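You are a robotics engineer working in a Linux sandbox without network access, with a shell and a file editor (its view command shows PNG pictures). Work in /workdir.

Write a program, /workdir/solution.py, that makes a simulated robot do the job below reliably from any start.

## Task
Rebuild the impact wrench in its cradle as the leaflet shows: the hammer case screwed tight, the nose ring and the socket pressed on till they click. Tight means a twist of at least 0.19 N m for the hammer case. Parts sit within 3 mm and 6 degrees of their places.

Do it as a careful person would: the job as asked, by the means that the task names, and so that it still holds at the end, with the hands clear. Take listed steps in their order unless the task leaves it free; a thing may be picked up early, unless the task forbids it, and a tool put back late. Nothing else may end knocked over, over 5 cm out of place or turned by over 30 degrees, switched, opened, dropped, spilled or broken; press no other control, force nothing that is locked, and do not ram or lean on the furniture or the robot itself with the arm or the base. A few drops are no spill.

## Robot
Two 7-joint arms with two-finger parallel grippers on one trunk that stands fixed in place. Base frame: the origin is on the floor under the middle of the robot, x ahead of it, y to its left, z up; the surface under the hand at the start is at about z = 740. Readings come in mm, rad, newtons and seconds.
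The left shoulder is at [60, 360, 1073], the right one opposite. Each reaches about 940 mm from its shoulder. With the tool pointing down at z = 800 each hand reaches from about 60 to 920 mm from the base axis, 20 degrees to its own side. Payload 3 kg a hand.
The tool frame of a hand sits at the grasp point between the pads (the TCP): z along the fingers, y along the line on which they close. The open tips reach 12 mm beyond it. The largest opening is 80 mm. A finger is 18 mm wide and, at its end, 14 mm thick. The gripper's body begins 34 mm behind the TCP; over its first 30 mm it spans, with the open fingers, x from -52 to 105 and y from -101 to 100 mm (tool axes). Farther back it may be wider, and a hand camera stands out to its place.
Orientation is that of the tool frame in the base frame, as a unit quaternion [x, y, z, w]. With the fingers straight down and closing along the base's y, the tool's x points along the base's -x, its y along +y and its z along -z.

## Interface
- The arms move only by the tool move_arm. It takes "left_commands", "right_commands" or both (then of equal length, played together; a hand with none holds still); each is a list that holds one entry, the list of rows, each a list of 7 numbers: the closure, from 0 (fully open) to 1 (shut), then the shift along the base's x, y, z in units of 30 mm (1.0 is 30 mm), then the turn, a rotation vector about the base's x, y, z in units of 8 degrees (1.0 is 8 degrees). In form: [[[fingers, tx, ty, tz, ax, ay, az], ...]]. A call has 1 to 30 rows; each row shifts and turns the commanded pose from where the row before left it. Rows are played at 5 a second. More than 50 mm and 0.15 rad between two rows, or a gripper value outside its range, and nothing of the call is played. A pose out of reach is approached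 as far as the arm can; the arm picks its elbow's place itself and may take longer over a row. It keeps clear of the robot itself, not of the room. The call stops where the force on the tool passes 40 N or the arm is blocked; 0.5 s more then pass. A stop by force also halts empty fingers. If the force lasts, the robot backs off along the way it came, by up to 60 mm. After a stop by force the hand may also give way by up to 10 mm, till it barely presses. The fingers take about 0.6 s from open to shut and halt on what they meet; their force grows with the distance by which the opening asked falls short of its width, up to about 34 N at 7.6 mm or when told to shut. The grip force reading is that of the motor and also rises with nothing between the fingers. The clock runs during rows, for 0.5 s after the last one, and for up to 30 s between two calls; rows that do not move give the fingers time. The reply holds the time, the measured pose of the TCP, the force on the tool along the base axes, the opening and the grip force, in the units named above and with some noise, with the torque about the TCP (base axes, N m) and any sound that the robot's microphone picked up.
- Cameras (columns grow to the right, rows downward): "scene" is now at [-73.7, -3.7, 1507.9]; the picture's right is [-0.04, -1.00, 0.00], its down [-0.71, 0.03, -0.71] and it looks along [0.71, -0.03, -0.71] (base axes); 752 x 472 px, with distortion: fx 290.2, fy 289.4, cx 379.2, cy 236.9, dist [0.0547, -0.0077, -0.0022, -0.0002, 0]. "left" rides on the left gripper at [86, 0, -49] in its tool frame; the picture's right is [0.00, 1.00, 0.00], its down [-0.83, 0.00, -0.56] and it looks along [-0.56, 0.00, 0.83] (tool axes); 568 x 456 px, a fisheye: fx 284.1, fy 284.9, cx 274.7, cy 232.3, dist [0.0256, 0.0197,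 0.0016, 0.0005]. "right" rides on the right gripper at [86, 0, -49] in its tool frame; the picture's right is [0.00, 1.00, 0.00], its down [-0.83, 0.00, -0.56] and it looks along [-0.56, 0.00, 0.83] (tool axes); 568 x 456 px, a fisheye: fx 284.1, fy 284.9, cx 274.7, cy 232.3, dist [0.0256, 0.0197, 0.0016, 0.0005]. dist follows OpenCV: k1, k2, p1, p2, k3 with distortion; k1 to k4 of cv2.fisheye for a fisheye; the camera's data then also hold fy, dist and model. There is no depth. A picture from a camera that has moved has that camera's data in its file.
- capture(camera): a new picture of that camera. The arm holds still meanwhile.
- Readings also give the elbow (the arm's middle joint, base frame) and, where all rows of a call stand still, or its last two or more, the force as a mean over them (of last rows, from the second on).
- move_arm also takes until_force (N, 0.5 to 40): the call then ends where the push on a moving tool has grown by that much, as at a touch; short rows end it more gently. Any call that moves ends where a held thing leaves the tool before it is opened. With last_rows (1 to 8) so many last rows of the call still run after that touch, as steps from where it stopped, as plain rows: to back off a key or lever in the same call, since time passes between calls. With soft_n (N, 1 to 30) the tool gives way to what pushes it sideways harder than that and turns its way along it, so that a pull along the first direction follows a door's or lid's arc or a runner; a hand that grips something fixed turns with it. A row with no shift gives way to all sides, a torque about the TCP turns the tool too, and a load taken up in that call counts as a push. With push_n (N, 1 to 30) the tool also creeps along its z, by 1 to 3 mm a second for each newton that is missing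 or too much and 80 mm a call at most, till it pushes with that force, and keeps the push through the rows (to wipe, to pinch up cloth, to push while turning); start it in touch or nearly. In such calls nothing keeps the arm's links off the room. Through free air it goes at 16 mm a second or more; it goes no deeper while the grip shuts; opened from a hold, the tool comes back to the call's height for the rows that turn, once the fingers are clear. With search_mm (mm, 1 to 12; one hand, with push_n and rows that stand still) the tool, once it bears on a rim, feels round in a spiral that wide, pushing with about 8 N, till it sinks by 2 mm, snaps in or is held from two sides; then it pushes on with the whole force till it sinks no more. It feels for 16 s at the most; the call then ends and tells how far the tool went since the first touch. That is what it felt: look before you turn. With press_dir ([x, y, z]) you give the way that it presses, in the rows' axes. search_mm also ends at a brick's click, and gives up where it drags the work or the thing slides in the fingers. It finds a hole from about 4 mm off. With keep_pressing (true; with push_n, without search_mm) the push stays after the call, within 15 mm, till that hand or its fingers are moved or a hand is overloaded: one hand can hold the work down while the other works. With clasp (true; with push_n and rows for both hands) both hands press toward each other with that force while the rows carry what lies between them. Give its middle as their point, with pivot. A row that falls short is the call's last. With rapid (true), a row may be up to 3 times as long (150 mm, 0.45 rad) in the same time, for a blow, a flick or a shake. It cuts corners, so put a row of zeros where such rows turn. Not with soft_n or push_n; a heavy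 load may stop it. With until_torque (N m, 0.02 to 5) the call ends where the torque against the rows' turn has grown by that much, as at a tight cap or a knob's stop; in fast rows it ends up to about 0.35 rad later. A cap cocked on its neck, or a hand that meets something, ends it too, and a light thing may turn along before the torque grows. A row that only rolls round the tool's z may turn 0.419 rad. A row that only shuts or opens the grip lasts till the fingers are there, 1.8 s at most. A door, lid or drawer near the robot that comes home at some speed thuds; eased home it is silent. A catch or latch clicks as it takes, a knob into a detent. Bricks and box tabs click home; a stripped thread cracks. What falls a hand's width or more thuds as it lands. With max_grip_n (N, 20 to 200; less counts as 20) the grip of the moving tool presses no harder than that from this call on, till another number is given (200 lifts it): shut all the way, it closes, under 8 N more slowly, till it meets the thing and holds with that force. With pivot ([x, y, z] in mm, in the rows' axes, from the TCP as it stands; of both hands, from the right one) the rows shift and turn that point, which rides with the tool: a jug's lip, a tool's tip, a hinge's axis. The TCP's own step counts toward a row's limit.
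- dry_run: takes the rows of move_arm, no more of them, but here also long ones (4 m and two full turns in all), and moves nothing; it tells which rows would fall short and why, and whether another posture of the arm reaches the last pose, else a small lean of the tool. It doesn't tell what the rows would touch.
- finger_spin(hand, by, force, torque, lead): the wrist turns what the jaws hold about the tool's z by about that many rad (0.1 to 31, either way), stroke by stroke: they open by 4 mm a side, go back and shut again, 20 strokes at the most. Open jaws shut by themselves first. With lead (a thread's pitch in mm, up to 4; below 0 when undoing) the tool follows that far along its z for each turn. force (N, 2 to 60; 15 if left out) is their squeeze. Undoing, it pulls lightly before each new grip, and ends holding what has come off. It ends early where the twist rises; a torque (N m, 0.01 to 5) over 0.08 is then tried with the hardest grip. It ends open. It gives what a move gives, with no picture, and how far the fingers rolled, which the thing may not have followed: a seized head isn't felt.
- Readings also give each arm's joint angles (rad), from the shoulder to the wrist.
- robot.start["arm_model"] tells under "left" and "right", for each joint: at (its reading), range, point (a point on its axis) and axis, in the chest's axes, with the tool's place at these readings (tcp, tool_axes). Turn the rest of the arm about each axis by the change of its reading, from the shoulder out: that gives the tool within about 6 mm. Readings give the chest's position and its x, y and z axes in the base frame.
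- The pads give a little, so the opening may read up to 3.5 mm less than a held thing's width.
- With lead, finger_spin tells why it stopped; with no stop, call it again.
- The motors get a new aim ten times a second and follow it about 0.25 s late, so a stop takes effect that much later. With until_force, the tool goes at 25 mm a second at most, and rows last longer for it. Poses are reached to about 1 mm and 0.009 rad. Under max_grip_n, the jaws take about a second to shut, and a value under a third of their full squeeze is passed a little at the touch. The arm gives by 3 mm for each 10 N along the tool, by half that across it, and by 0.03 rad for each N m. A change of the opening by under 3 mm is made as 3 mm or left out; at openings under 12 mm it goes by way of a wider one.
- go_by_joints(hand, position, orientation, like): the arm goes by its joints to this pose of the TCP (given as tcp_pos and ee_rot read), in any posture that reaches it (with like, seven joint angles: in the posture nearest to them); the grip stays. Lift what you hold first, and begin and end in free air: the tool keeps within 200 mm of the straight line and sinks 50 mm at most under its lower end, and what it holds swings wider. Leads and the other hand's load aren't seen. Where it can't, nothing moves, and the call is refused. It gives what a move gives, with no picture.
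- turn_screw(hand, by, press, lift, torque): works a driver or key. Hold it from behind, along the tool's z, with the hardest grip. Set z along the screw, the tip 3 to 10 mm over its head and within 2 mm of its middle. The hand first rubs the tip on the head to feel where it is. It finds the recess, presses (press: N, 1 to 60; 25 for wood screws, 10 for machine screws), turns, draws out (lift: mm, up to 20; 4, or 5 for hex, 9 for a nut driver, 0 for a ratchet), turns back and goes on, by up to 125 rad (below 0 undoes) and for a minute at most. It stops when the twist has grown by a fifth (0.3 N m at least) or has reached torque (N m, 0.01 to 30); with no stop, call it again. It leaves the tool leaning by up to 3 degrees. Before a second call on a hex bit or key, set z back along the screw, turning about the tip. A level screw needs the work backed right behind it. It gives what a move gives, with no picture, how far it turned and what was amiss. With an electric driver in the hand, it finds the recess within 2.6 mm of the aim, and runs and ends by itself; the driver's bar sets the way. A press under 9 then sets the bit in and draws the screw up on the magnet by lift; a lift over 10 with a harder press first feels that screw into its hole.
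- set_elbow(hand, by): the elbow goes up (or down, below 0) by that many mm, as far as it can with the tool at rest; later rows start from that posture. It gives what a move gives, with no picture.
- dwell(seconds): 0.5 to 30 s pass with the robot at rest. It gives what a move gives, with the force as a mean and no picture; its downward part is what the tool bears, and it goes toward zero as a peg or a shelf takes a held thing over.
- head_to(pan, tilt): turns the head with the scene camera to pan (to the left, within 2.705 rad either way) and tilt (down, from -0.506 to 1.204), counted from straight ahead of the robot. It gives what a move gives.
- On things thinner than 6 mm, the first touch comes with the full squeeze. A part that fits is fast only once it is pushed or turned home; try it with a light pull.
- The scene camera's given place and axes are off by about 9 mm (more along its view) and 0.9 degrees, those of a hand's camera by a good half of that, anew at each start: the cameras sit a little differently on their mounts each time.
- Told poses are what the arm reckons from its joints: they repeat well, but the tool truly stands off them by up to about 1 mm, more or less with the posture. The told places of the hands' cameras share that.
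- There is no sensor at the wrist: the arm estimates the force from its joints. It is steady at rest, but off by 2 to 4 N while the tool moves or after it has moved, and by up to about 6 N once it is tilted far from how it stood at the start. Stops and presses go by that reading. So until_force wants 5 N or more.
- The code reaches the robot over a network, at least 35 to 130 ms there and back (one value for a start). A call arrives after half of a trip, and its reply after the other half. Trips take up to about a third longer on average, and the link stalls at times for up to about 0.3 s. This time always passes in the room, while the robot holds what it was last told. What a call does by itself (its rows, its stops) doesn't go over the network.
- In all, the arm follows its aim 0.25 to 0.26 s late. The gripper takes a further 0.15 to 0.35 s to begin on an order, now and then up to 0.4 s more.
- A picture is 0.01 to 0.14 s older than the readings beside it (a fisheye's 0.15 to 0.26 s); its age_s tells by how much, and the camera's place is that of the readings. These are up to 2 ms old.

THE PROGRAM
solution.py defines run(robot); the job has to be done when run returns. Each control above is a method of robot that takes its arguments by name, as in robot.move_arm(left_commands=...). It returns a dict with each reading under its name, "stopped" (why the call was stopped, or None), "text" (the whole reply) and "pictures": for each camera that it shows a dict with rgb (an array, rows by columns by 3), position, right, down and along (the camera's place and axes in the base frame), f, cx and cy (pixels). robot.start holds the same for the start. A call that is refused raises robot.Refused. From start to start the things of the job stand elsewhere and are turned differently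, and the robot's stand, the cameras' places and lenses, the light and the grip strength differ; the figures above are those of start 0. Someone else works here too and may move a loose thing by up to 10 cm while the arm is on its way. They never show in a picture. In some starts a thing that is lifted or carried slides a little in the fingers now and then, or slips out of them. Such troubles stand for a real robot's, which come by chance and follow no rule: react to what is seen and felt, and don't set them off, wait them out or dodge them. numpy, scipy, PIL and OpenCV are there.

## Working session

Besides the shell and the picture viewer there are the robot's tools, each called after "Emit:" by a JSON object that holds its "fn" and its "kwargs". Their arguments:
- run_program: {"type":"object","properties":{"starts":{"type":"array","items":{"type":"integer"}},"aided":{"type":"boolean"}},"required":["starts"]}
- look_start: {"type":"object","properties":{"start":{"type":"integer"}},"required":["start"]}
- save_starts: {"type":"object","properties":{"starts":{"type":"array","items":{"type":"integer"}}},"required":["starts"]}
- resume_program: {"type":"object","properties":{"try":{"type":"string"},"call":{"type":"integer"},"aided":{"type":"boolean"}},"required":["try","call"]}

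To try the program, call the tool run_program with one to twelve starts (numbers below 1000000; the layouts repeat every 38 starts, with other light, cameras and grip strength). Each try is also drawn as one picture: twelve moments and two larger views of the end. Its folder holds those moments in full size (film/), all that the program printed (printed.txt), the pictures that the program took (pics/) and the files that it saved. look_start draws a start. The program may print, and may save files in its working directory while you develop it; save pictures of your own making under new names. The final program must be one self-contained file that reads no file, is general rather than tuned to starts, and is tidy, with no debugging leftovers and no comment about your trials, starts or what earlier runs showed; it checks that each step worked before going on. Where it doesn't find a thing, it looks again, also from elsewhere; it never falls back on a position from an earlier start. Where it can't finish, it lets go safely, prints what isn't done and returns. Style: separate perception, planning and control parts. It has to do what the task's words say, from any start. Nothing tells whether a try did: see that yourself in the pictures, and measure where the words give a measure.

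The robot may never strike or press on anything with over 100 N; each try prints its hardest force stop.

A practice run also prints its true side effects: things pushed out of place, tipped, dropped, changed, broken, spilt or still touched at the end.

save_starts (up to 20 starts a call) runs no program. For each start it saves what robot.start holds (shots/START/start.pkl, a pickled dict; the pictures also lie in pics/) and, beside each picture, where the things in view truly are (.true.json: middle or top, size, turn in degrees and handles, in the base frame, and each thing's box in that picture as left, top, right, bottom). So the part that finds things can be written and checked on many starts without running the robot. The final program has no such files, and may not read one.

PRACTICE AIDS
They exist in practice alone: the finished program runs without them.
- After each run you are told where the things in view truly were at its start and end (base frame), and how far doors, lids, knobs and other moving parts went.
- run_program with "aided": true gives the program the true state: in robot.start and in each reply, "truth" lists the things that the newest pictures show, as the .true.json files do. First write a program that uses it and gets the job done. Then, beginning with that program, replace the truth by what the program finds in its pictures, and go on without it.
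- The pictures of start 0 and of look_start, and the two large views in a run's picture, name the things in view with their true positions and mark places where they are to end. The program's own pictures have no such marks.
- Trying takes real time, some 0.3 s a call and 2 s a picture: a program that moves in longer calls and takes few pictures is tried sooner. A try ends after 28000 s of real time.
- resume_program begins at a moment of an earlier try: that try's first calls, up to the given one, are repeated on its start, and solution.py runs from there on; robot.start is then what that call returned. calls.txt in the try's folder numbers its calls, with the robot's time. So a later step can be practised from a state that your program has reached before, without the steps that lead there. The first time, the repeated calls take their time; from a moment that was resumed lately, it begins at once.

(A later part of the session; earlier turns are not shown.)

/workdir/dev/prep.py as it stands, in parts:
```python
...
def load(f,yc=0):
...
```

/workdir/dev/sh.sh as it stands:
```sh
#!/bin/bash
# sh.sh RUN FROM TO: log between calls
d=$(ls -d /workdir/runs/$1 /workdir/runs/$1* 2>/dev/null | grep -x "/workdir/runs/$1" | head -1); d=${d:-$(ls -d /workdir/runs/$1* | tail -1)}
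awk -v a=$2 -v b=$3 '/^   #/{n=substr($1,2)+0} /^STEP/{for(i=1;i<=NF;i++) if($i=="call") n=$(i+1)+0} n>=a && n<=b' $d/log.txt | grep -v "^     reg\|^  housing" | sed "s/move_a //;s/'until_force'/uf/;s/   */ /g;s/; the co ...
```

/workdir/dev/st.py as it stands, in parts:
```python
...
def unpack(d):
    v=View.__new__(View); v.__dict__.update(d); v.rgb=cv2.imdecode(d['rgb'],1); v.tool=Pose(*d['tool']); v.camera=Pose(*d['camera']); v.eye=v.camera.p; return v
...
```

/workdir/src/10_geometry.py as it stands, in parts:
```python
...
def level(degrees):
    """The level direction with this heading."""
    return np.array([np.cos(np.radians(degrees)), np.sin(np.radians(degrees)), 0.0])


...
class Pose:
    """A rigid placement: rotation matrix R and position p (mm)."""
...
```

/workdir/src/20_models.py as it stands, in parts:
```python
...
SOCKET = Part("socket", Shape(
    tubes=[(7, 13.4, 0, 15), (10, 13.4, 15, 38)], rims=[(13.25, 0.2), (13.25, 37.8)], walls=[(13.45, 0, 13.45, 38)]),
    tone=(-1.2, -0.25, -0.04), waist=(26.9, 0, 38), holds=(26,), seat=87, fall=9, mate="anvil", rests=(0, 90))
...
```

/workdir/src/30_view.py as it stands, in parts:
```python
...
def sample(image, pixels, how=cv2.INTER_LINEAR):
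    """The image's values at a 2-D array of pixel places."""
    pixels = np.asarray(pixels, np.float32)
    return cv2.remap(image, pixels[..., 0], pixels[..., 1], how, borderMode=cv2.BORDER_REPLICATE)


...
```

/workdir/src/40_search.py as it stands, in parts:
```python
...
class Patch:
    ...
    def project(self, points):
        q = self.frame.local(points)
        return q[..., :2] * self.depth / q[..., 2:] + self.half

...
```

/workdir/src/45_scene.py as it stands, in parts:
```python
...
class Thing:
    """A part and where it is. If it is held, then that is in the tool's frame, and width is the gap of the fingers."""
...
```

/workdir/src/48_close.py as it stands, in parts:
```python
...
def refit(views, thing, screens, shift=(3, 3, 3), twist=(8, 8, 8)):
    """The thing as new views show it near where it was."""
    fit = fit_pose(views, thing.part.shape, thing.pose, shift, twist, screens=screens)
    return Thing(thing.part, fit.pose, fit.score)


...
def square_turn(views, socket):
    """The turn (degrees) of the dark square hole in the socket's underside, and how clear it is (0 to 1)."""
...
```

```bash
cd /workdir && grep -a -n -E "^STEP 16|square|drive|held socket|MISHAP|plan|uf: 6|until_force': 6|rec socket|groove" runs/037_start33/log.txt | sed -n '/STEP 16/,$p' | cut -c1-170 | head -130
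```

```text
506:STEP 16 socket call 404 t=1064s cpu=175
511:  drive anvil [666.21   1.4  872.14] t0.5@24 y87.8 s0.48
514:  rec socket [ 769.48 -449.01  754.52] t87.3@-159 y-158.7 s0.65
515:  groove 0.027
516:  groove 0.094
517:  plan None
518:  plan None
519:  plan None
520:  plan None
521:  plan cost 7.6 grasp [ 751.56 -455.89  755.42] lean 0 yaw -69 home [560.46 -96.14 753.4 ] t90.0@159 y159.0 fall 0.9
522:  plan cost 8.5 grasp [533.48 -85.95 756.25] lean 45 yaw 159 home [666.52   1.54 902.4 ] t0.0@0 y87.8 fall 0.0
532:STEP 16 socket call 421 t=1095s cpu=181
537:  drive anvil [666.26   1.46 872.23] t0.5@24 y87.5 s0.46
540:  rec socket [526.82 -78.01 754.83] t87.6@-22 y-22.3 s0.66
541:  groove 0.025
542:  groove 0.096
543:  plan cost 7.8 grasp [537.09 -82.24 756.15] lean 47 yaw 158 home [666.57   1.6  902.4 ] t0.0@0 y87.5 fall 0.0
553:  held socket [604.1    1.28 999.97] t65.5@-90 y-74.5 s0.51
555:  square socket [604.1    1.28 999.97] t65.5@-90 y-74.5 s0.51
556:  square [5.29 0.01]
557:  MISHAP the socket's square hole is not seen
558:PRINT Trying again: the socket's square hole is not seen.
559:STEP 16 socket call 441 t=1126s cpu=186 DOUBT
574:STEP 16 socket call 454 t=1145s cpu=188
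579:  drive anvil [666.28   1.26 872.28] t0.5@24 y87.3 s0.44
582:  rec socket [522.28 -92.62 754.26] t87.1@1 y0.9 s0.66
583:  groove 0.029
584:  groove 0.106
585:  plan cost 8.5 grasp [532.87 -92.47 756.12] lean 48 yaw 181 home [666.59   1.4  902.4 ] t0.0@0 y87.3 fall 0.0
599:  held socket [605.45  -0.06 998.86] t62.0@-90 y-75.2 s0.53
601:  square socket [605.45  -0.06 998.86] t62.0@-90 y-75.2 s0.53
602:  square [-37.78   0.25]
606:  held socket [666.     0.25 932.12] t1.0@48 y-2.5 s0.67
610:   #483 move_a r17 {'until_force': 6} [666.2   0.4 938.7] F[-0.2 -2.9 -2.1] w27.5 E-263,1310 q0.3,-0.2 stopped in row 8 (right hand): touch 
614:  held socket [667.08   1.41 921.18] t0.1@-67 y-2.6 s0.70
617:   #488 move_a r17 {'until_force': 6} [665.7   0.1 939.5] F[ 2.5 -3.3 -1.9] w27.5 E-260,1310 q0.3,-0.2 stopped in row 8 (right hand): touch 
621:  held socket [666.85   2.05 920.37] t0.3@-116 y-2.7 s0.69
624:   #493 move_a r17 {'until_force': 6} [667.1   1.  940.1] F[ 0.2 -3.6 -0.7] w27.5 E-263,1309 q0.3,-0.2 stopped in row 6 (right hand): touch 
628:  held socket [667.78   1.91 921.31] t0.3@124 y-2.8 s0.67
631:   #498 move_a r17 {'until_force': 6} [665.   -0.5 938.8] F[ 0.5 -2.5 -0.4] w27.5 E-264,1310 q0.3,-0.2 stopped in row 7 (right hand): touch 
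635:  held socket [666.34   2.14 920.86] t0.3@-85 y-2.9 s0.72
638:   #503 move_a r17 {'until_force': 6} [666.6   0.8 939.4] F[ 2.2 -3.8 -1.4] w27.5 E-265,1309 q0.3,-0.2 stopped in row 8 (right hand): touch 
642:  held socket [666.1    3.02 921.33] t1.5@34 y-3.0 s0.63
646:   #509 move_a r17 {'until_force': 6} [665.2  -1.2 938.2] F[-0.7 -3.1 -0.8] w27.5 E-271,1307 q0.2,-0.2 stopped in row 8 (right hand): touch 
648:  MISHAP the socket does not go into its place
650:STEP 16 socket call 510 t=1254s cpu=199 DOUBT
665:STEP 16 socket call 523 t=1269s cpu=201
680:STEP 16 socket call 547 t=1299s cpu=209
685:  drive anvil [666.26   1.12 872.36] t0.5@30 y84.1 s0.46
688:  rec socket [523.51 -90.35 754.64] t87.4@3 y2.7 s0.67
689:  groove 0.021
690:  groove 0.091
691:  plan cost 8.3 grasp [534.44 -89.78 756.14] lean 48 yaw 183 home [666.56   1.29 902.4 ] t0.0@0 y84.1 fall 0.0
705:  held socket [ 604.89    0.24 1000.  ] t63.0@-90 y-75.0 s0.53
707:  square socket [ 604.89    0.24 1000.  ] t63.0@-90 y-75.0 s0.53
708:  square [-37.4   0.6]
712:  held socket [667.52   1.55 932.04] t0.6@123 y-5.3 s0.77
715:   #575 move_a r17 {'until_force': 6} [665.8  -0.6 938.7] F[ 0.4 -2.8 -2.2] w27.5 E-247,1310 q0.3,-0.2 stopped in row 9 (right hand): touch 
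719:  held socket [666.91   1.21 920.91] t0.1@157 y-6.3 s0.69
722:   #580 move_a r17 {'until_force': 6} [666.5   0.4 939.5] F[ 1.6 -3.8 -2. ] w27.5 E-244,1310 q0.3,-0.2 stopped in row 9 (right hand): touch 
726:  held socket [666.93   1.99 921.6 ] t0.1@-113 y-5.9 s0.52
730:   #586 move_a r17 {'until_force': 6} [666.1   0.1 939.4] F[-0.4 -2.4 -1. ] w27.5 E-246,1310 q0.3,-0.2 stopped in row 8 (right hand): touch 
734:  held socket [668.35   1.17 920.86] t0.5@39 y-5.8 s0.68
738:   #592 move_a r17 {'until_force': 6} [665.2   0.4 939.3] F[-0.3 -3.9 -1.1] w27.5 E-246,1310 q0.3,-0.2 stopped in row 7 (right hand): touch 
742:  held socket [666.4    1.59 921.56] t0.2@-130 y-5.7 s0.65
745:   #597 move_a r17 {'until_force': 6} [666.7   0.7 939.8] F[ 0.2 -4.3 -1.8] w27.5 E-243,1309 q0.3,-0.2 stopped in row 8 (right hand): touch 
749:  held socket [666.81   3.07 921.3 ] t0.2@-124 y-6.1 s0.67
752:   #602 move_a r17 {'until_force': 6} [666.1  -0.4 939.4] F[ 1.1 -2.1 -2.1] w27.5 E-247,1310 q0.3,-0.2 stopped in row 7 (right hand): touch 
754:  MISHAP the socket does not go into its place
756:STEP 16 socket call 603 t=1412s cpu=220 DOUBT
771:STEP 16 socket call 616 t=1427s cpu=221
776:  drive anvil [666.19   1.14 872.51] t0.5@28 y82.2 s0.47
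779:  rec socket [528.12 -43.05 754.76] t87.5@6 y5.3 s0.66
780:  groove 0.024
781:  groove 0.106
782:  plan cost 8.2 grasp [539.13 -41.92 756.14] lean 48 yaw 186 home [666.49   1.31 902.4 ] t0.0@0 y82.2 fall 0.0
796:  held socket [605.5    0.22 999.38] t62.5@-91 y-75.7 s0.56
798:  square socket [605.5    0.22 999.38] t62.5@-91 y-75.7 s0.56
799:  square [-36.43   0.52]
803:  held socket [667.2    0.76 930.66] t1.3@176 y-7.3 s0.61
807:   #645 move_a r17 {'until_force': 6} [666.1   0.1 937.9] F[-0.5 -3.3 -0.6] w27.5 E-229,1311 q0.2,-0.1 stopped in row 8 (right hand): touch 
811:  held socket [666.3    1.56 921.96] t2.1@11 y-8.0 s0.67
815:   #651 move_a r17 {'until_force': 6} [665.8  -0.2 937.9] F[-2.  -1.1 -1.3] w27.5 E-229,1309 q0.2,-0.2 stopped in row 8 (right hand): touch 
819:  held socket [667.57   1.93 921.57] t0.2@-123 y-8.0 s0.69
823:   #657 move_a r17 {'until_force': 6} [666.4   0.2 938.6] F[ 0.4 -3.2 -0.3] w27.5 E-230,1309 q0.2,-0.2 stopped in row 9 (right hand): touch 
827:  held socket [668.32   1.1  921.34] t0.2@-109 y-8.1 s0.71
831:   #663 move_a r17 {'until_force': 6} [665.4  -0.1 938.3] F[-0.7 -2.5 -0.2] w27.5 E-230,1309 q0.2,-0.2 stopped in row 7 (right hand): touch 
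835:  held socket [666.45   1.46 921.47] t0.4@163 y-7.8 s0.68
838:   #668 move_a r17 {'until_force': 6} [666.1   0.6 938.6] F[ 0.8 -3.7  0.6] w27.5 E-230,1309 q0.2,-0.2 stopped in row 9 (right hand): touch 
842:  held socket [666.24   2.59 921.38] t0.2@-95 y-7.8 s0.67
846:   #674 move_a r17 {'until_force': 6} [665.5  -0.5 938.1] F[-0.6 -2.4 -0.5] w27.5 E-232,1309 q0.1,-0.2 stopped in row 8 (right hand): touch 
848:  MISHAP the socket does not go into its place
850:STEP 16 socket call 675 t=1536s cpu=232 DOUBT
864:STEP 16 socket call 687 t=1555s cpu=234
869:  drive anvil [666.33   1.19 872.6 ] t0.5@35 y79.5 s0.46
872:  rec socket [527.63 -45.16 754.83] t87.3@7 y7.3 s0.66
873:  groove 0.028
874:  groove 0.086
875:  plan cost 8.1 grasp [538.72 -43.77 756.13] lean 48 yaw 187 home [666.62   1.39 902.4 ] t0.0@0 y79.5 fall 0.0
889:  held socket [604.71  -0.11 999.15] t62.3@-90 y-74.8 s0.55
891:  square socket [604.71  -0.11 999.15] t62.3@-90 y-74.8 s0.55
892:  square [-41.38   0.72]
896:  held socket [666.88   0.18 931.74] t0.7@51 y-10.0 s0.74
899:   #715 move_a r17 {'until_force': 6} [666.3   0.3 937.9] F[-0.1 -4.5 -0.1] w27.5 E-246,1310 q0.1,-0.2 stopped in row 10 (right hand): touch 
903:  held socket [667.26   1.36 921.4 ] t0.3@42 y-10.5 s0.68
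906:   #720 move_a r17 {'until_force': 6} [666.9   0.3 938.5] F[ 0.  -3.4 -0.8] w27.5 E-247,1309 q0.1,-0.2 stopped in row 8 (right hand): touch 
910:  held socket [667.55   1.76 922.19] t0.2@-166 y-10.8 s0.70
913:   #725 move_a r17 {'until_force': 6} [667.2   0.6 939. ] F[ 0.6 -3.2  0.1] w27.5 E-244,1309 q0.1,-0.2 stopped in row 8 (right hand): touch 
917:  held socket [668.14   2.28 921.43] t0.2@26 y-10.5 s0.69
921:   #731 move_a r17 {'until_force': 6} [665.7   0.1 938.1] F[ 1.3 -2.8 -1.8] w27.5 E-246,1310 q0.1,-0.2 stopped in row 7 (right hand): touch 
925:  held socket [665.66   1.48 921.13] t0.2@4 y-10.6 s0.69
928:   #736 move_a r17 {'until_force': 6} [666.5   1.1 938.7] F[ 0.  -2.8  0.1] w27.5 E-244,1309 q0.1,-0.2 stopped in row 8 (right hand): touch 
932:  held socket [666.4    3.35 921.45] t0.2@-164 y-10.6 s0.69
936:   #742 move_a r17 {'until_force': 6} [666.9  -0.4 938.3] F[ 1.  -2.2 -2.2] w27.5 E-246,1309 q0.1,-0.2 stopped in row 7 (right hand): touch 
938:  MISHAP the socket does not go into its place
940:STEP 16 socket call 743 t=1659s cpu=244 DOUBT
953:STEP 16 socket call 754 t=1675s cpu=246
958:  drive anvil [666.26   1.06 872.69] t0.5@31 y75.3 s0.46
961:  rec socket [527.8  -45.14 754.73] t87.4@6 y6.4 s0.68
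962:  groove 0.027
963:  groove 0.102
964:  plan cost 8.0 grasp [538.76 -43.95 756.14] lean 48 yaw 186 home [666.55   1.24 902.4 ] t0.0@0 y75.3 fall 0.0
978:  held socket [604.93   0.18 999.39] t63.1@-91 y-75.3 s0.53
980:  square socket [604.93   0.18 999.39] t63.1@-91 y-75.3 s0.53
981:  square [43.87  0.49]
985:  held socket [666.14   1.56 931.  ] t0.5@76 y75.7 s0.75
989:   #783 move_a r17 {'until_force': 6} [665.9  -0.1 938.8] F[ 1.  -3.2  0. ] w27.5 E-250,1310 q0.2,-0.2 stopped in row 6 (right hand): touch 
993:  held socket [666.61   1.5  921.25] t0.3@70 y75.2 s0.69
996:   #788 move_a r17 {'until_force': 6} [666.8   0.6 939.6] F[-0.1 -3.2 -0.9] w27.5 E-250,1309 q0.2,-0.2 stopped in row 7 (right hand): touch 
1000:  held socket [666.76   1.94 922.1 ] t0.3@60 y75.2 s0.70
```

```bash
cd /workdir && cat src/48_close.py; grep -a -n -i "40 N\|passed\|force" runs/037_start29/log.txt | grep -a -v until_force | head
```

```text
# ======================================================================
# Perception: close looks
# ======================================================================

class Group:
    """The edges of several solids that are seen from one place, as one shape."""

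    def __init__(self, solids, eye, step):
        self.middle, self.clarity, rows = solids[0][1].p, 1.0, []
        for shape, pose in solids:
            points, tangents = shape.outline(pose.local(eye), step)
            points, seen = pose(points), np.ones(len(points), bool)
            for other, place in solids:
                if place is not pose:
                    seen &= ~other.hides(place.local(points), place.local(eye), 0.3)
            rows.append(np.c_[points, tangents @ pose.R.T][seen])
        self.rows = np.vstack(rows)

    def outline(self, eye, step):
        return self.rows[:, :3], self.rows[:, 3:]


def register(view, solids, screens):
    """Shifts a view so that it shows the solids where they are known to be."""
    group = Group(solids, view.eye, 1.5)
    fit = fit_pose([view], group, Pose(), (2, 2, 0.15), (0.001,) * 3, swing(UP, group.middle - view.eye), screens,
                   reaches=(4, 3, 2, 1.5))
    view.shift(-fit.pose.p)
    return fit.score


def refit(views, thing, screens, shift=(3, 3, 3), twist=(8, 8, 8)):
    """The thing as new views show it near where it was."""
    fit = fit_pose(views, thing.part.shape, thing.pose, shift, twist, screens=screens)
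    return Thing(thing.part, fit.pose, fit.score)


def outline_score(views, thing, screens):
    """The share of a thing's edges that the views show, where edges that fall together count once."""
    shape, seen, total = thing.part.shape, 0.0, 1e-6
    for view in views:
        points, pixels, normals = visible_edges(view, shape, thing.pose, 1.0, screens)
        if len(points):
            gaps, clear = view.edge_offsets(pixels, normals, 1.5)
            weights = 1 / np.exp(-cdist(pixels, pixels, "sqeuclidean") / 4).sum(1)
            seen, total = seen + weights @ (clear * np.exp(-(gaps / 0.9) ** 2)), total + weights.sum()
    return seen / total / shape.clarity


def support(thing, solids):
    """How believable (0 to 1) a pose is by the gap between the thing and what it could rest on."""
    points = thing.pose(thing.part.shape.skin)
    gap = min([points[:, 2].min() - TABLE] + [shape.distance(pose.local(points)).min() for shape, pose in solids])
    return float(np.clip(1.1 - gap / 15, 0.8, 1))


def recognise(views, thing, least_rise, most_rise, screens):
    """The thing as close views show it, however it is turned; what stands nearly upright stands flat."""
    if not views:
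        return Thing(thing.part, thing.pose, 0.0)
    part = thing.part
    lows = thing.pose(part.shape.skin)[:, 2].min() + np.arange(least_rise, most_rise, 1.5)
    fits = sorted(match_part(views, part, thing.middle, lows, True, screens, 20), key=lambda fit: -fit.score)
    guesses = [refit(views, Thing(part, start.pose), screens) for start in [thing] + fits[:5]]
    guesses += [refit(views, guess.upturned, screens) for guess in guesses if guess.pose.tilt > 130]
    for guess in guesses:
        guess.score = min(guess.score, outline_score(views, guess, screens) + 0.05)
        guess.score *= credit(views, part, guess.pose) * support(guess, screens) * apart(part, guess.pose, screens)
    best = max(guesses, key=lambda guess: guess.score)
    vertical = UP * np.sign(best.pose.axis[2])
    if angle_between(best.pose.axis, vertical) < 1.5 + 30 / part.shape.radius:
        flat = Thing(part, best.pose.turned(swing(best.pose.axis, vertical), best.middle))
        return Thing(part, refit(views, flat, screens, twist=(0.01, 0.01, 8)).pose, best.score)
    return best


def fit_seated(views, part, home, screens):
    """A part as the views show it at its home, where shade may change its colour."""
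    seen = refit(views, Thing(part, home), screens, (part.play, part.play, 0.5), (0.5, 0.5, 3))
    return Thing(part, seen.pose, seen.score * tone_match(views, part, seen.pose, screens) ** 0.4)


def find_on_work(views, part, home, screens):
    """A part as close views show it at its home or askew above it."""
    seated, askew = fit_seated(views, part, home, screens), recognise(views, Thing(part, home), 0, 30, screens)
    return askew if askew.score > seated.score + 0.08 else seated


def is_home(thing, home):
    """Whether a thing sits well within what is asked."""
    part, off = thing.part, thing.middle - home(thing.part.shape.middle)
    tilt = min(thing.pose.tilt, 180 - thing.pose.tilt) if part.two_way else thing.pose.tilt
    turned = part.yaw is not None and abs(wrap(thing.pose.yaw - home.yaw, part.shape.period)) > 5
    return bool(np.linalg.norm(off[:2]) < 1.9 + part.play and abs(off[2]) < 2.5 and tilt < 4.5 and not turned)


def fit_held(views, part, held, screens):
    """A part in the first view's fingers, which centre it between them but may let it slide and swing."""
    def attempt(start, give):
        fit = fit_pose(views, part.shape, start, give * np.array([0.2, 0.08, 0.15]), (0.3, 0.5 * give, 1.5), tool.R, screens)
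        gripped = pad_contact(part, fit.pose.inv() @ tool, 11) > 0
        return Thing(part, fit.pose, fit.score * gripped * tone_match(views, part, fit.pose, screens))

    def way(thing):
        return np.linalg.norm(thing.pose(part.shape.coarse_skin) - firm.pose(part.shape.coarse_skin), axis=1).max()

    def close_score(thing):
        return fit_pose(views[:1], part.shape, thing.pose, (0.1,) * 3, (0.1,) * 3, screens=screens, reaches=(1.5,)).score

    def merit(thing):
        return thing.score - min(0.02 * way(thing), 0.08) - 0.04 * max(thing.middle[2] - firm.middle[2], 0)

    tool = views[0].tool
    firm = attempt(tool @ held, 1)
    swung = [tool @ held.turned(turn((0, 1, 0), angle), np.zeros(3)).shifted((0, 0, 8)) for angle in range(-48, 49, 6)]
    slides = np.array([(x, 0, z) for x, z in product(np.arange(-12, 12.1, 1.5), repeat=2)]) @ tool.R.T
    rough = rough_poses(views, part.shape, np.array([pose.R for pose in swung]),
                        np.array([pose(part.shape.middle) for pose in swung]), slides)
    near = [firm.pose.shifted(tool.R @ (x, 0, z)) for x, z in ((0, 0), (2, 0), (-2, 0), (0, 2), (0, -2))]
    guesses = [firm] + [attempt(start, 4) for start in near + [fit.pose for fit in rough]]
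    to_beat = max(close_score(guess) for guess in guesses if way(guess) < 2.5) + 0.04
    return max((guess for guess in guesses if way(guess) < 2.5 or close_score(guess) > to_beat), key=merit)


def fit_square(views, anvil, screens):
    """The anvil, turned and shifted as its square drive shows."""
    starts = [Thing(ANVIL, anvil.pose @ Pose(turn(UP, yaw))) for yaw in range(-40, 41, 10)]
    return max((refit(views, start, screens, (0.7, 0.7, 0.3), (0.1, 0.1, 6)) for start in starts), key=lambda seen: seen.score)


def brightness(view, points):
    """The brightness, on a log scale, at a 2-D array of points."""
    return tones(sample(view.smooth, view.project(points), cv2.INTER_CUBIC))[..., 0]


def groove_strength(views, pose):
    """How strongly the socket's side is ringed where the groove near its drive end would be."""
    outward = np.array([level(angle) for angle in range(0, 360, 3)])
    points, ridges = pose(13.4 * outward[:, None] + np.arange(4.5, 15.6, 0.5)[:, None] * UP), [0.0]
    for view in views:
        shade = cv2.blur(brightness(view, points), (1, 5))
        ridge = (shade - cv2.blur(shade, (9, 1)))[:, 7:-7]
        facing = np.sum(outward @ pose.R.T * unit(view.eye - points[:, 11]), 1) > 0.35
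        ridges += list(np.minimum(ridge.std(1), 0.15)[facing & view.shows(points[:, 11])])
    return np.mean(ridges)


def drive_end_first(views, socket):
    """The socket with its axis starting from the drive end."""
    return max(socket, socket.upturned, key=lambda way: groove_strength(views, way.pose))


def square_turn(views, socket):
    """The turn (degrees) of the dark square hole in the socket's underside, and how clear it is (0 to 1)."""
    pose, angles = refit(views, socket, (), (1, 1, 1), (0.1, 0.1, 0.1)).pose, np.radians(np.arange(0, 360, 3))
    circle = np.c_[np.cos(angles), np.sin(angles), 0 * angles]
    points = pose(np.arange(6.5, 8.6, 0.25)[:, None, None] * circle)
    shade = np.mean([sample(view.smooth, view.project(points)).mean((0, 2)) for view in views], 0)
    wave = np.mean(shade * np.exp(4j * angles))
    return np.degrees(np.angle(wave)) / 4, 2 * abs(wave) ** 2 / (shade.var() + 1e-6)
109:   #90 move_a l4  [559.5 222.7 759.4] F[-1.1  0.2  0.3] w45.1 E260,1287 q0.3,-0.3 stopped in row 1 (left hand): the force on the tool passed its limit at 40 N (the readings are from after the stop); the commanded pose is now the measured one 
440:   #369 finger r0 {'by': 20, 'force': 15, 'torque': 0.3, 'lead': 1.5} [664.9  -0.9 884.7] F[-0.4  0.5  0.7] w72.6 E-187,1262 q0.3,0.9  {'fingers rolled': 18.675, 'strokes': 7}
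441:       , tilt: [0.087, 0.806] | stops so far: 1, the hardest at 40 N | fingers rolled: 18.675 | strokes: 7
442:   #370 finger r0 {'by': 20, 'force': 15, 'torque': 0.3, 'lead': 1.5} [664.8  -0.8 884.5] F[1.7 0.8 0.3] w72.6 E-250,1264 q-0.2,0.9 the twist at the wrist rose to the torque asked for {'fingers rolled': 0.035, 'strokes': 2}
443:       , tilt: [0.087, 0.806] | stops so far: 1, the hardest at 40 N | fingers rolled: 0.035 | strokes: 2 | stopped: the twist at the wrist rose to the torque asked for
471:       , tilt: [0.087, 0.806] | heard: snap | stops so far: 1, the hardest at 40 N
517:       , tilt: [0.087, 0.806] | heard: snap | stops so far: 1, the hardest at 40 N
```

```bash
cd /workdir && cat dev/ts.py | head -30; grep -a -E "square \[|drive anvil|MISHAP|^STEP 16" runs/037_start33/log.txt | tail -22 | cut -c1-100; grep -a -A40 "call 890" runs/037_start33/log.txt | grep -a -E "held|until_force': 6" | cut -c1-150; python3 dev/ts.py 037_start33 400 930 square drive
```

```text
# contact sheet of a run's tiles: ts.py RUN from to [tag]
import sys,glob,cv2,numpy as np
d=(glob.glob(f'/workdir/runs/{sys.argv[1]}') or sorted(glob.glob(f'/workdir/runs/{sys.argv[1]}*')))[-1]; a,b=int(sys.argv[2]),int(sys.argv[3]); tag=sys.argv[4:] 
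F=[f for f in sorted(glob.glob(d+'/t0*.png')+glob.glob(d+'/t1*.png')) if a<=int(f.split('/')[-1][1:5])<=b and (not tag or any(t in f.split('/')[-1] for t in tag))]
T=[cv2.imread(f) for f in F][:42]; c=min(7 if len(T)%7==0 else 6,len(T))
while len(T)%c: T.append(T[0]*0)
cv2.imwrite('/workdir/pics/a.png',np.vstack([np.hstack(T[i:i+c]) for i in range(0,len(T),c)]))
  drive anvil [666.19   1.14 872.51] t0.5@28 y82.2 s0.47
  square [-36.43   0.52]
  MISHAP the socket does not go into its place
STEP 16 socket call 675 t=1536s cpu=232 DOUBT
STEP 16 socket call 687 t=1555s cpu=234
  drive anvil [666.33   1.19 872.6 ] t0.5@35 y79.5 s0.46
  square [-41.38   0.72]
  MISHAP the socket does not go into its place
STEP 16 socket call 743 t=1659s cpu=244 DOUBT
STEP 16 socket call 754 t=1675s cpu=246
  drive anvil [666.26   1.06 872.69] t0.5@31 y75.3 s0.46
  square [43.87  0.49]
  MISHAP the socket does not go into its place
STEP 16 socket call 810 t=1777s cpu=255 DOUBT
STEP 16 socket call 822 t=1793s cpu=257
  drive anvil [666.06   0.79 872.83] t0.5@29 y72.5 s0.44
  square [41.27  0.72]
  MISHAP the socket does not go into its place
STEP 16 socket call 878 t=1911s cpu=266 DOUBT
STEP 16 socket call 890 t=1931s cpu=267
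  drive anvil [665.77   0.42 872.98] t0.5@27 y71.3 s0.46
  square [0.61 0.75]
  held socket [605.32   0.78 998.94] t62.5@-91 y-30.7 s0.54
  held socket [665.58   0.46 932.07] t1.0@58 y71.7 s0.74
   #919 move_a r17 {'until_force': 6} [665.5  -0.5 936.5] F[ 0.4 -2.4 -1.1] w27.5 E-245,1309 q-0.4,-0.2 stopped in row 11 (right hand): touch 
```

View /workdir/pics/a.png

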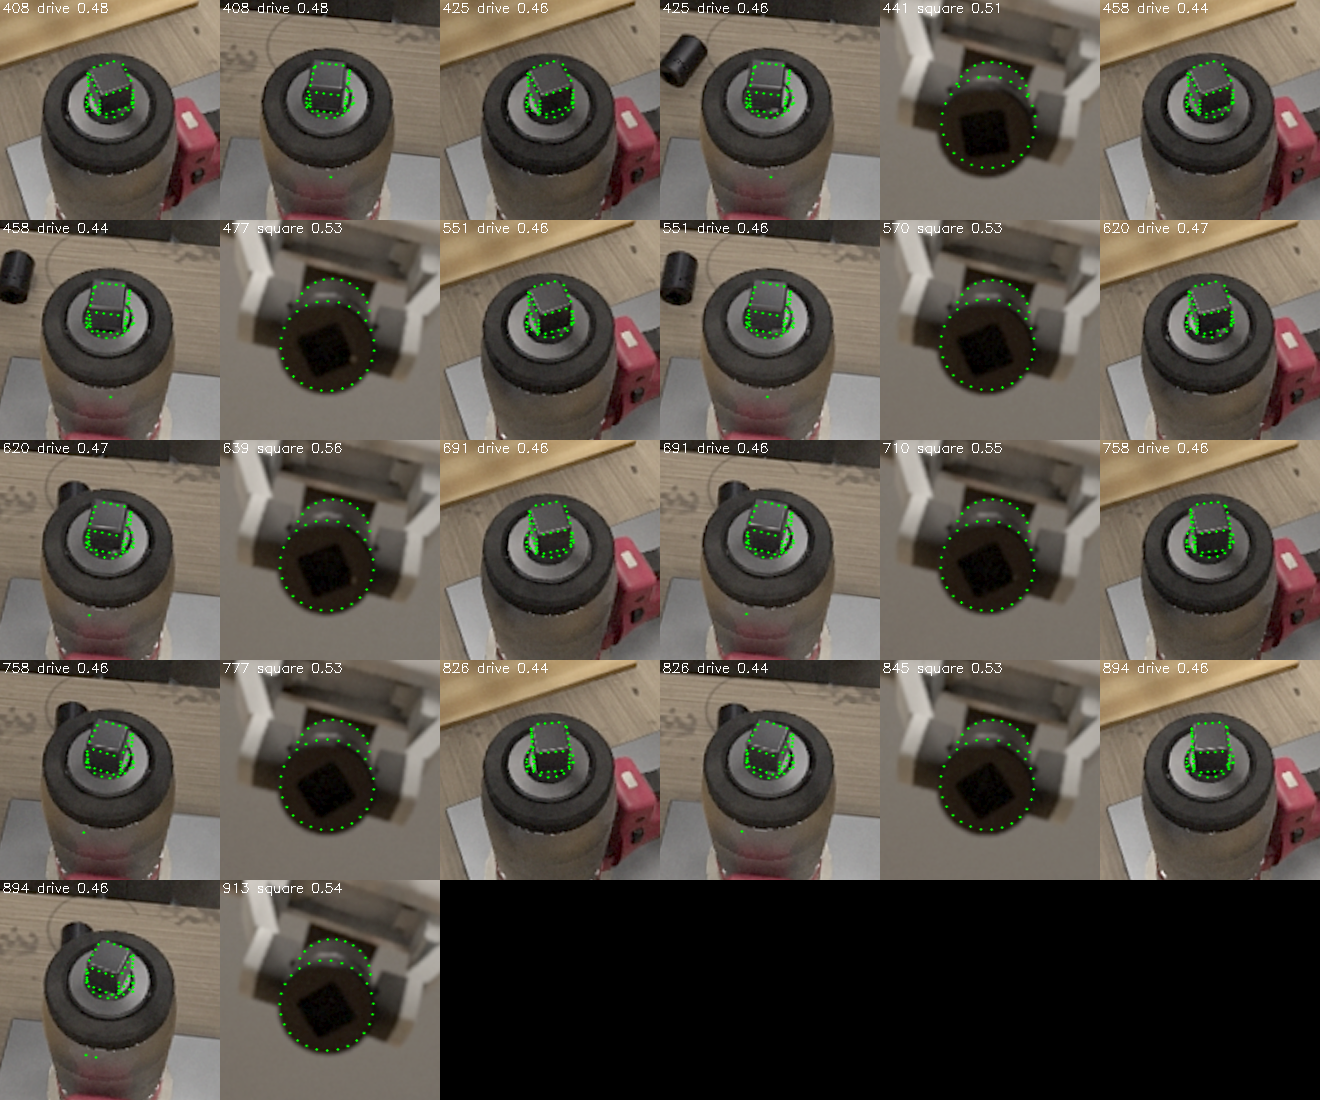

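```bash
cd /workdir && cat dev/st.py; cat > dev/t59.py <<'E'
from st import *
import sys,glob
T=[]
for a in sys.argv[1:]:
  for f in sorted(glob.glob(f'/workdir/runs/{a}/v*_square.pkl')):
    d=pickle.load(open(f,'rb')); V=[unpack(v) for v in d['views']]; th=Thing(SOCKET,Pose(*d['pose']))
    pose=refit(V,th,(),(1,1,1),(.1,.1,.1)).pose
    ang,cl=square_turn(V,th)
    a_=np.linspace(-18,18,260); P=pose(np.dstack([*np.meshgrid(a_,-a_),np.zeros((260,260))]))
    im=(255*np.clip(sample(V[0].rgb,V[0].project(P),cv2.INTER_CUBIC)[...,::-1]/100.,0,1)**.7).astype(np.uint8).copy()
    px=lambda p:(int((p[0]+18)/36*259),int((18-p[1])/36*259))
    for k in range(4):
        cv2.line(im,px(9.1*level(ang+45+90*k)),px(9.1*level(ang+135+90*k)),(0,255,0),1,cv2.LINE_AA)
    cv2.circle(im,px((0,0)),int(13.3/36*259),(0,255,255),1)
    cv2.putText(im,f'{f.split("/")[-2][-7:]} {f[-15:-11]} {ang:.0f} {cl:.2f}',(2,12),0,.45,(255,255,255),1); T.append(im)
while len(T)%5: T.append(T[0]*0)
cv2.imwrite('/workdir/pics/a.png',np.vstack([np.hstack(T[i:i+5]) for i in range(0,len(T),5)]))
E
cd dev && python3 t59.py 037_start33 '037_start4*' 037_start29 037_start38
```

```text
from env import *
BY={p.name:p for p in STEPS}
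def pp(P): return f'{P.p} t{P.tilt:.1f}@{heading(P.axis):.0f} y{P.yaw:.1f}'
def rd(run): return f'/workdir/runs/{run}' if os.path.isdir(f'/workdir/runs/{run}') else sorted(glob.glob(f'/workdir/runs/{run}*'))[-1]
def state(run,n):
    d=pickle.load(open(f'{rd(run)}/s{n:04d}.pkl','rb')); T=lambda L:[Thing(BY[n],Pose(R,p),s) for n,R,p,s in L]
    b=Bench(Pose(*d['housing']),{h:Pose(*p) for h,p in zip(SIDES,d['boards'])},Pose(*d['leaflet'])); b.loose=T(d['loose']); b.stack=T(d['stack'])
    for k,(c0,m) in d['bare'].items():
        c=Chart.__new__(Chart); c.points=c0+2.*np.dstack([*np.indices(m.shape),0*m]); c.count=m; b.bare[k]=c,m
    return b,d
def unpack(d):
    v=View.__new__(View); v.__dict__.update(d); v.rgb=cv2.imdecode(d['rgb'],1); v.tool=Pose(*d['tool']); v.camera=Pose(*d['camera']); v.eye=v.camera.p; return v
def rec(f):
    d=pickle.load(open(f,'rb')); K=dict(HOUSING=HOUSING,CRADLE=HANDLE,HANDLE=HANDLE,BASE_PLATE=BASE_PLATE,PALM=PALM,LEAFLET=LEAFLET,**BOARDS,**{p.name:p.shape for p in STEPS})
    d['views']=[unpack(v) for v in d['views']]; d['screens']=[(K[n] if isinstance(n,str) else fingers(n),Pose(R,p)) for n,R,p in d['screens']]
    d['thing']=Thing(BY[d['part']],Pose(*d['pose']),d['score']); return d
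def recs(run,pat='*'): return sorted(glob.glob(f'{rd(run)}/v{pat}.pkl'))
```

View /workdir/pics/a.png

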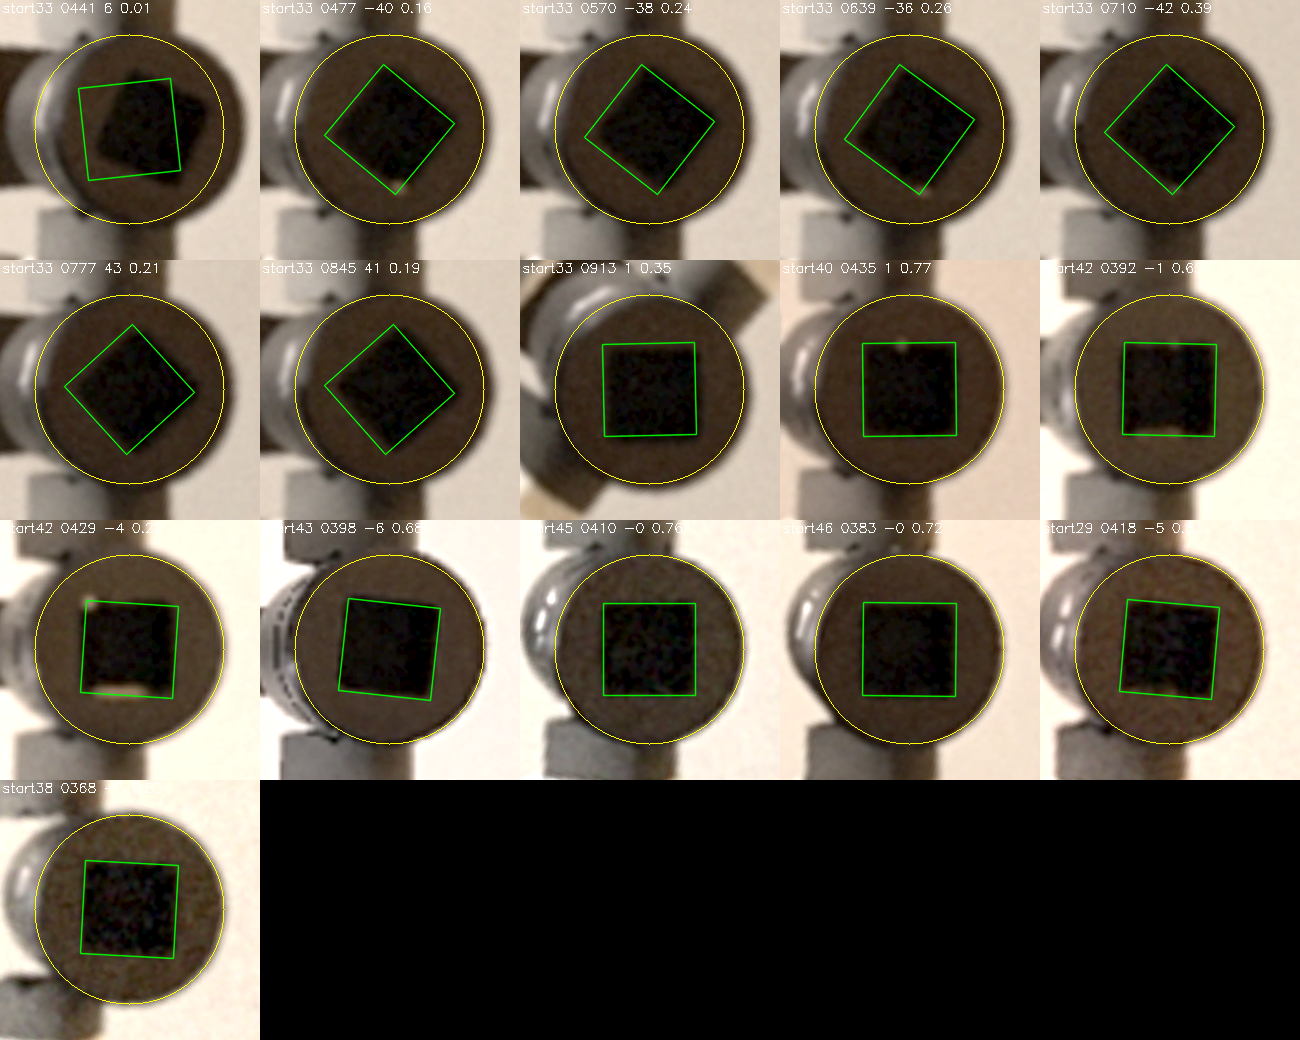

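```bash
cd /workdir && dev/sh.sh 037_start33 477 493 170; dev/sh.sh 037_start33 913 927 170; python3 dev/ts.py 037_start33 478 492 held; cp pics/a.png pics/b.png;  python3 dev/ts.py 037_start33 914 927; python3 -c "
import cv2,numpy as np
a=cv2.imread('/workdir/pics/a.png');b=cv2.imread('/workdir/pics/b.png');w=max(a.shape[1],b.shape[1])
p=lambda x:np.pad(x,((0,0),(0,w-x.shape[1]),(0,0)))
cv2.imwrite('/workdir/pics/a.png',np.vstack([p(b),p(a)]))"
```

```text
 #477 l10 [654.9 166.6 890.3] F[2.5 0.6 0.7] w79.9 E349,1318 q0.8,0.7 
 held socket [605.45 -0.06 998.86] t62.0@-90 y-75.2 s0.53
 slid [-0.05 0.18 0.44] [0.02 -3.05 -0.32]
 square socket [605.45 -0.06 998.86] t62.0@-90 y-75.2 s0.53
 square [-37.78 0.25]
 #478 r22 [665.7 -0.5 957.2] F[1.2 -2.8 -1.3] w27.5 E-264,1320 q0.3,-0.1 
 held socket [666. 0.25 932.12] t1.0@48 y-2.5 s0.67
 slid [0.42 -0.22 -0.15] [0.03 0.92 -0.73]
 #481 r6 [665.6 -0.8 945.4] F[1.4 -2.1 -0.9] w27.5 E-265,1313 q0.3,-0.2 
 #482 r4 [666.1 0.4 944.2] F[1.2 -2.4 -1.9] w27.5 E-264,1312 q0.3,-0.2 
 #483 r17 {uf: 6} [666.2 0.4 938.7] F[-0.2 -2.9 -2.1] w27.5 E-263,1310 q0.3,-0.2 stopped in row 8 (right hand): touch 
 #484 r6 [666.3 0.1 946.7] F[2.4 -2.5 -4. ] w27.5 E-266,1313 q0.3,-0.2 
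 held socket [667.08 1.41 921.18] t0.1@-67 y-2.6 s0.70
 slid [-0.04 0.01 -0.06] [-0.01 0.2 0.21]
 #487 r4 [666.3 0.5 945. ] F[1.4 -3.5 -3.8] w27.5 E-261,1313 q0.3,-0.2 
 #488 r17 {uf: 6} [665.7 0.1 939.5] F[2.5 -3.3 -1.9] w27.5 E-260,1310 q0.3,-0.2 stopped in row 8 (right hand): touch 
 #489 r6 [666.2 0.8 945.6] F[2. -3.4 -4. ] w27.5 E-266,1312 q0.3,-0.2 
 held socket [666.85 2.05 920.37] t0.3@-116 y-2.7 s0.69
 slid [0.04 -0. -0.02] [0. 0.06 -0.02]
 #492 r4 [667.2 1.1 944.4] F[2. -3.9 -2.5] w27.5 E-263,1311 q0.3,-0.2 
 #493 r17 {uf: 6} [667.1 1. 940.1] F[0.2 -3.6 -0.7] w27.5 E-263,1309 q0.3,-0.2 stopped in row 6 (right hand): touch 
 #913 l10 [655.2 167.3 890.4] F[3.6 0.4 1.2] w79.9 E360,1316 q0.7,0.7 
 held socket [605.32 0.78 998.94] t62.5@-91 y-30.7 s0.54
 slid [0.55 -0.02 0.85] [-0.01 -2.65 0.19]
 square socket [605.32 0.78 998.94] t62.5@-91 y-30.7 s0.54
 square [0.61 0.75]
 #914 r21 [665.6 0.3 958.6] F[1.4 -2.3 -1.1] w27.5 E-256,1320 q-0.4,-0.1 
 held socket [665.58 0.46 932.07] t1.0@58 y71.7 s0.74
 slid [0.22 -0.15 -0.01] [0.04 0.73 -0.98]
 #917 r5 [665.3 1. 947.4] F[-0.8 -2.2 -2.3] w27.5 E-249,1314 q-0.4,-0.2 
 #918 r4 [665.5 0. 946.2] F[0.5 -1.4 -0.8] w27.5 E-249,1314 q-0.4,-0.2 
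 #919 r17 {uf: 6} [665.5 -0.5 936.5] F[0.4 -2.4 -1.1] w27.5 E-245,1309 q-0.4,-0.2 stopped in row 11 (right hand): touch 
 #920 r4 [665.7 -0.2 937. ] F[0.1 -2.2 -0.2] w32.3 E-245,1309 q-0.4,-0.2 
 #921 r10 [636.5 -17. 973.9] F[0.2 -0.3 -2.5] w32.3 E-265,1341 q-0.4,-0.2 
 #922 r14 [667.4 1.2 966.1] F[-1.2 0.8 -1.2] w6.8 E-280,1283 q-0.3,1.1 
 #923 r25 {uf: 33} [667.7 1.9 950.7] F[-4.4 -2. 24.2] w6.8 E-279,1278 q-0.3,1.1 {'heard': 'snap'}
 , tilt: [0.052, 0.761] | heard: snap
 #924 r10 [667.1 0.9 986.6] F[-0.2 0.8 -0.7] w6.8 E-281,1289 q-0.3,1.1 
 seated socket [665.7 0.48 902.48] t0.2@65 y71.3 s0.53
 off [-0.37 -0.09 0.07]
PRINT The wrench is rebuilt.
 #927 r13 [656. -166. 888.9] F[2.4 -2.1 -0.5] w80.1 E-448,1285 q0.2,0.6 
END call 927 t=1996s cpu=274
stack 
 stator [664.35 0.72 787.98] t0.2 
 rotor [665.13 0.87 799.9 ] t0.3 
 bearing plate [664.39 1.1 811.5 ] t0.6 
 planet carrier [665.51 1.36 827.01] t0.3 
 planet gear [677.9 1.22 826.25] t0.0 
 planet gear [659.04 11.41 826.21] t0.0 
 planet gear [659.82 -9.19 826.68] t0.0 
 ring gear [665.37 0.77 823.87] t0.1 
 cam shaft [665.54 1.46 856.63] t0.2 
 spring seat [665.97 0.78 840.69] t0.0 
 spring [666.01 1.56 851.48] t0.0 
 hammer [666.41 1.59 864.42] t0.4 
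 anvil [665.92 0.49 894.43] t0.5 
 thrust washer [666.48 0.96 881. ] t0.1 
 hammer case [665.58 0.34 853.47] t0.9 
 nose ring [665.36 0.1 895.7 ] t0.2 
 socket [665.73 0.55 921.48] t0.2
```

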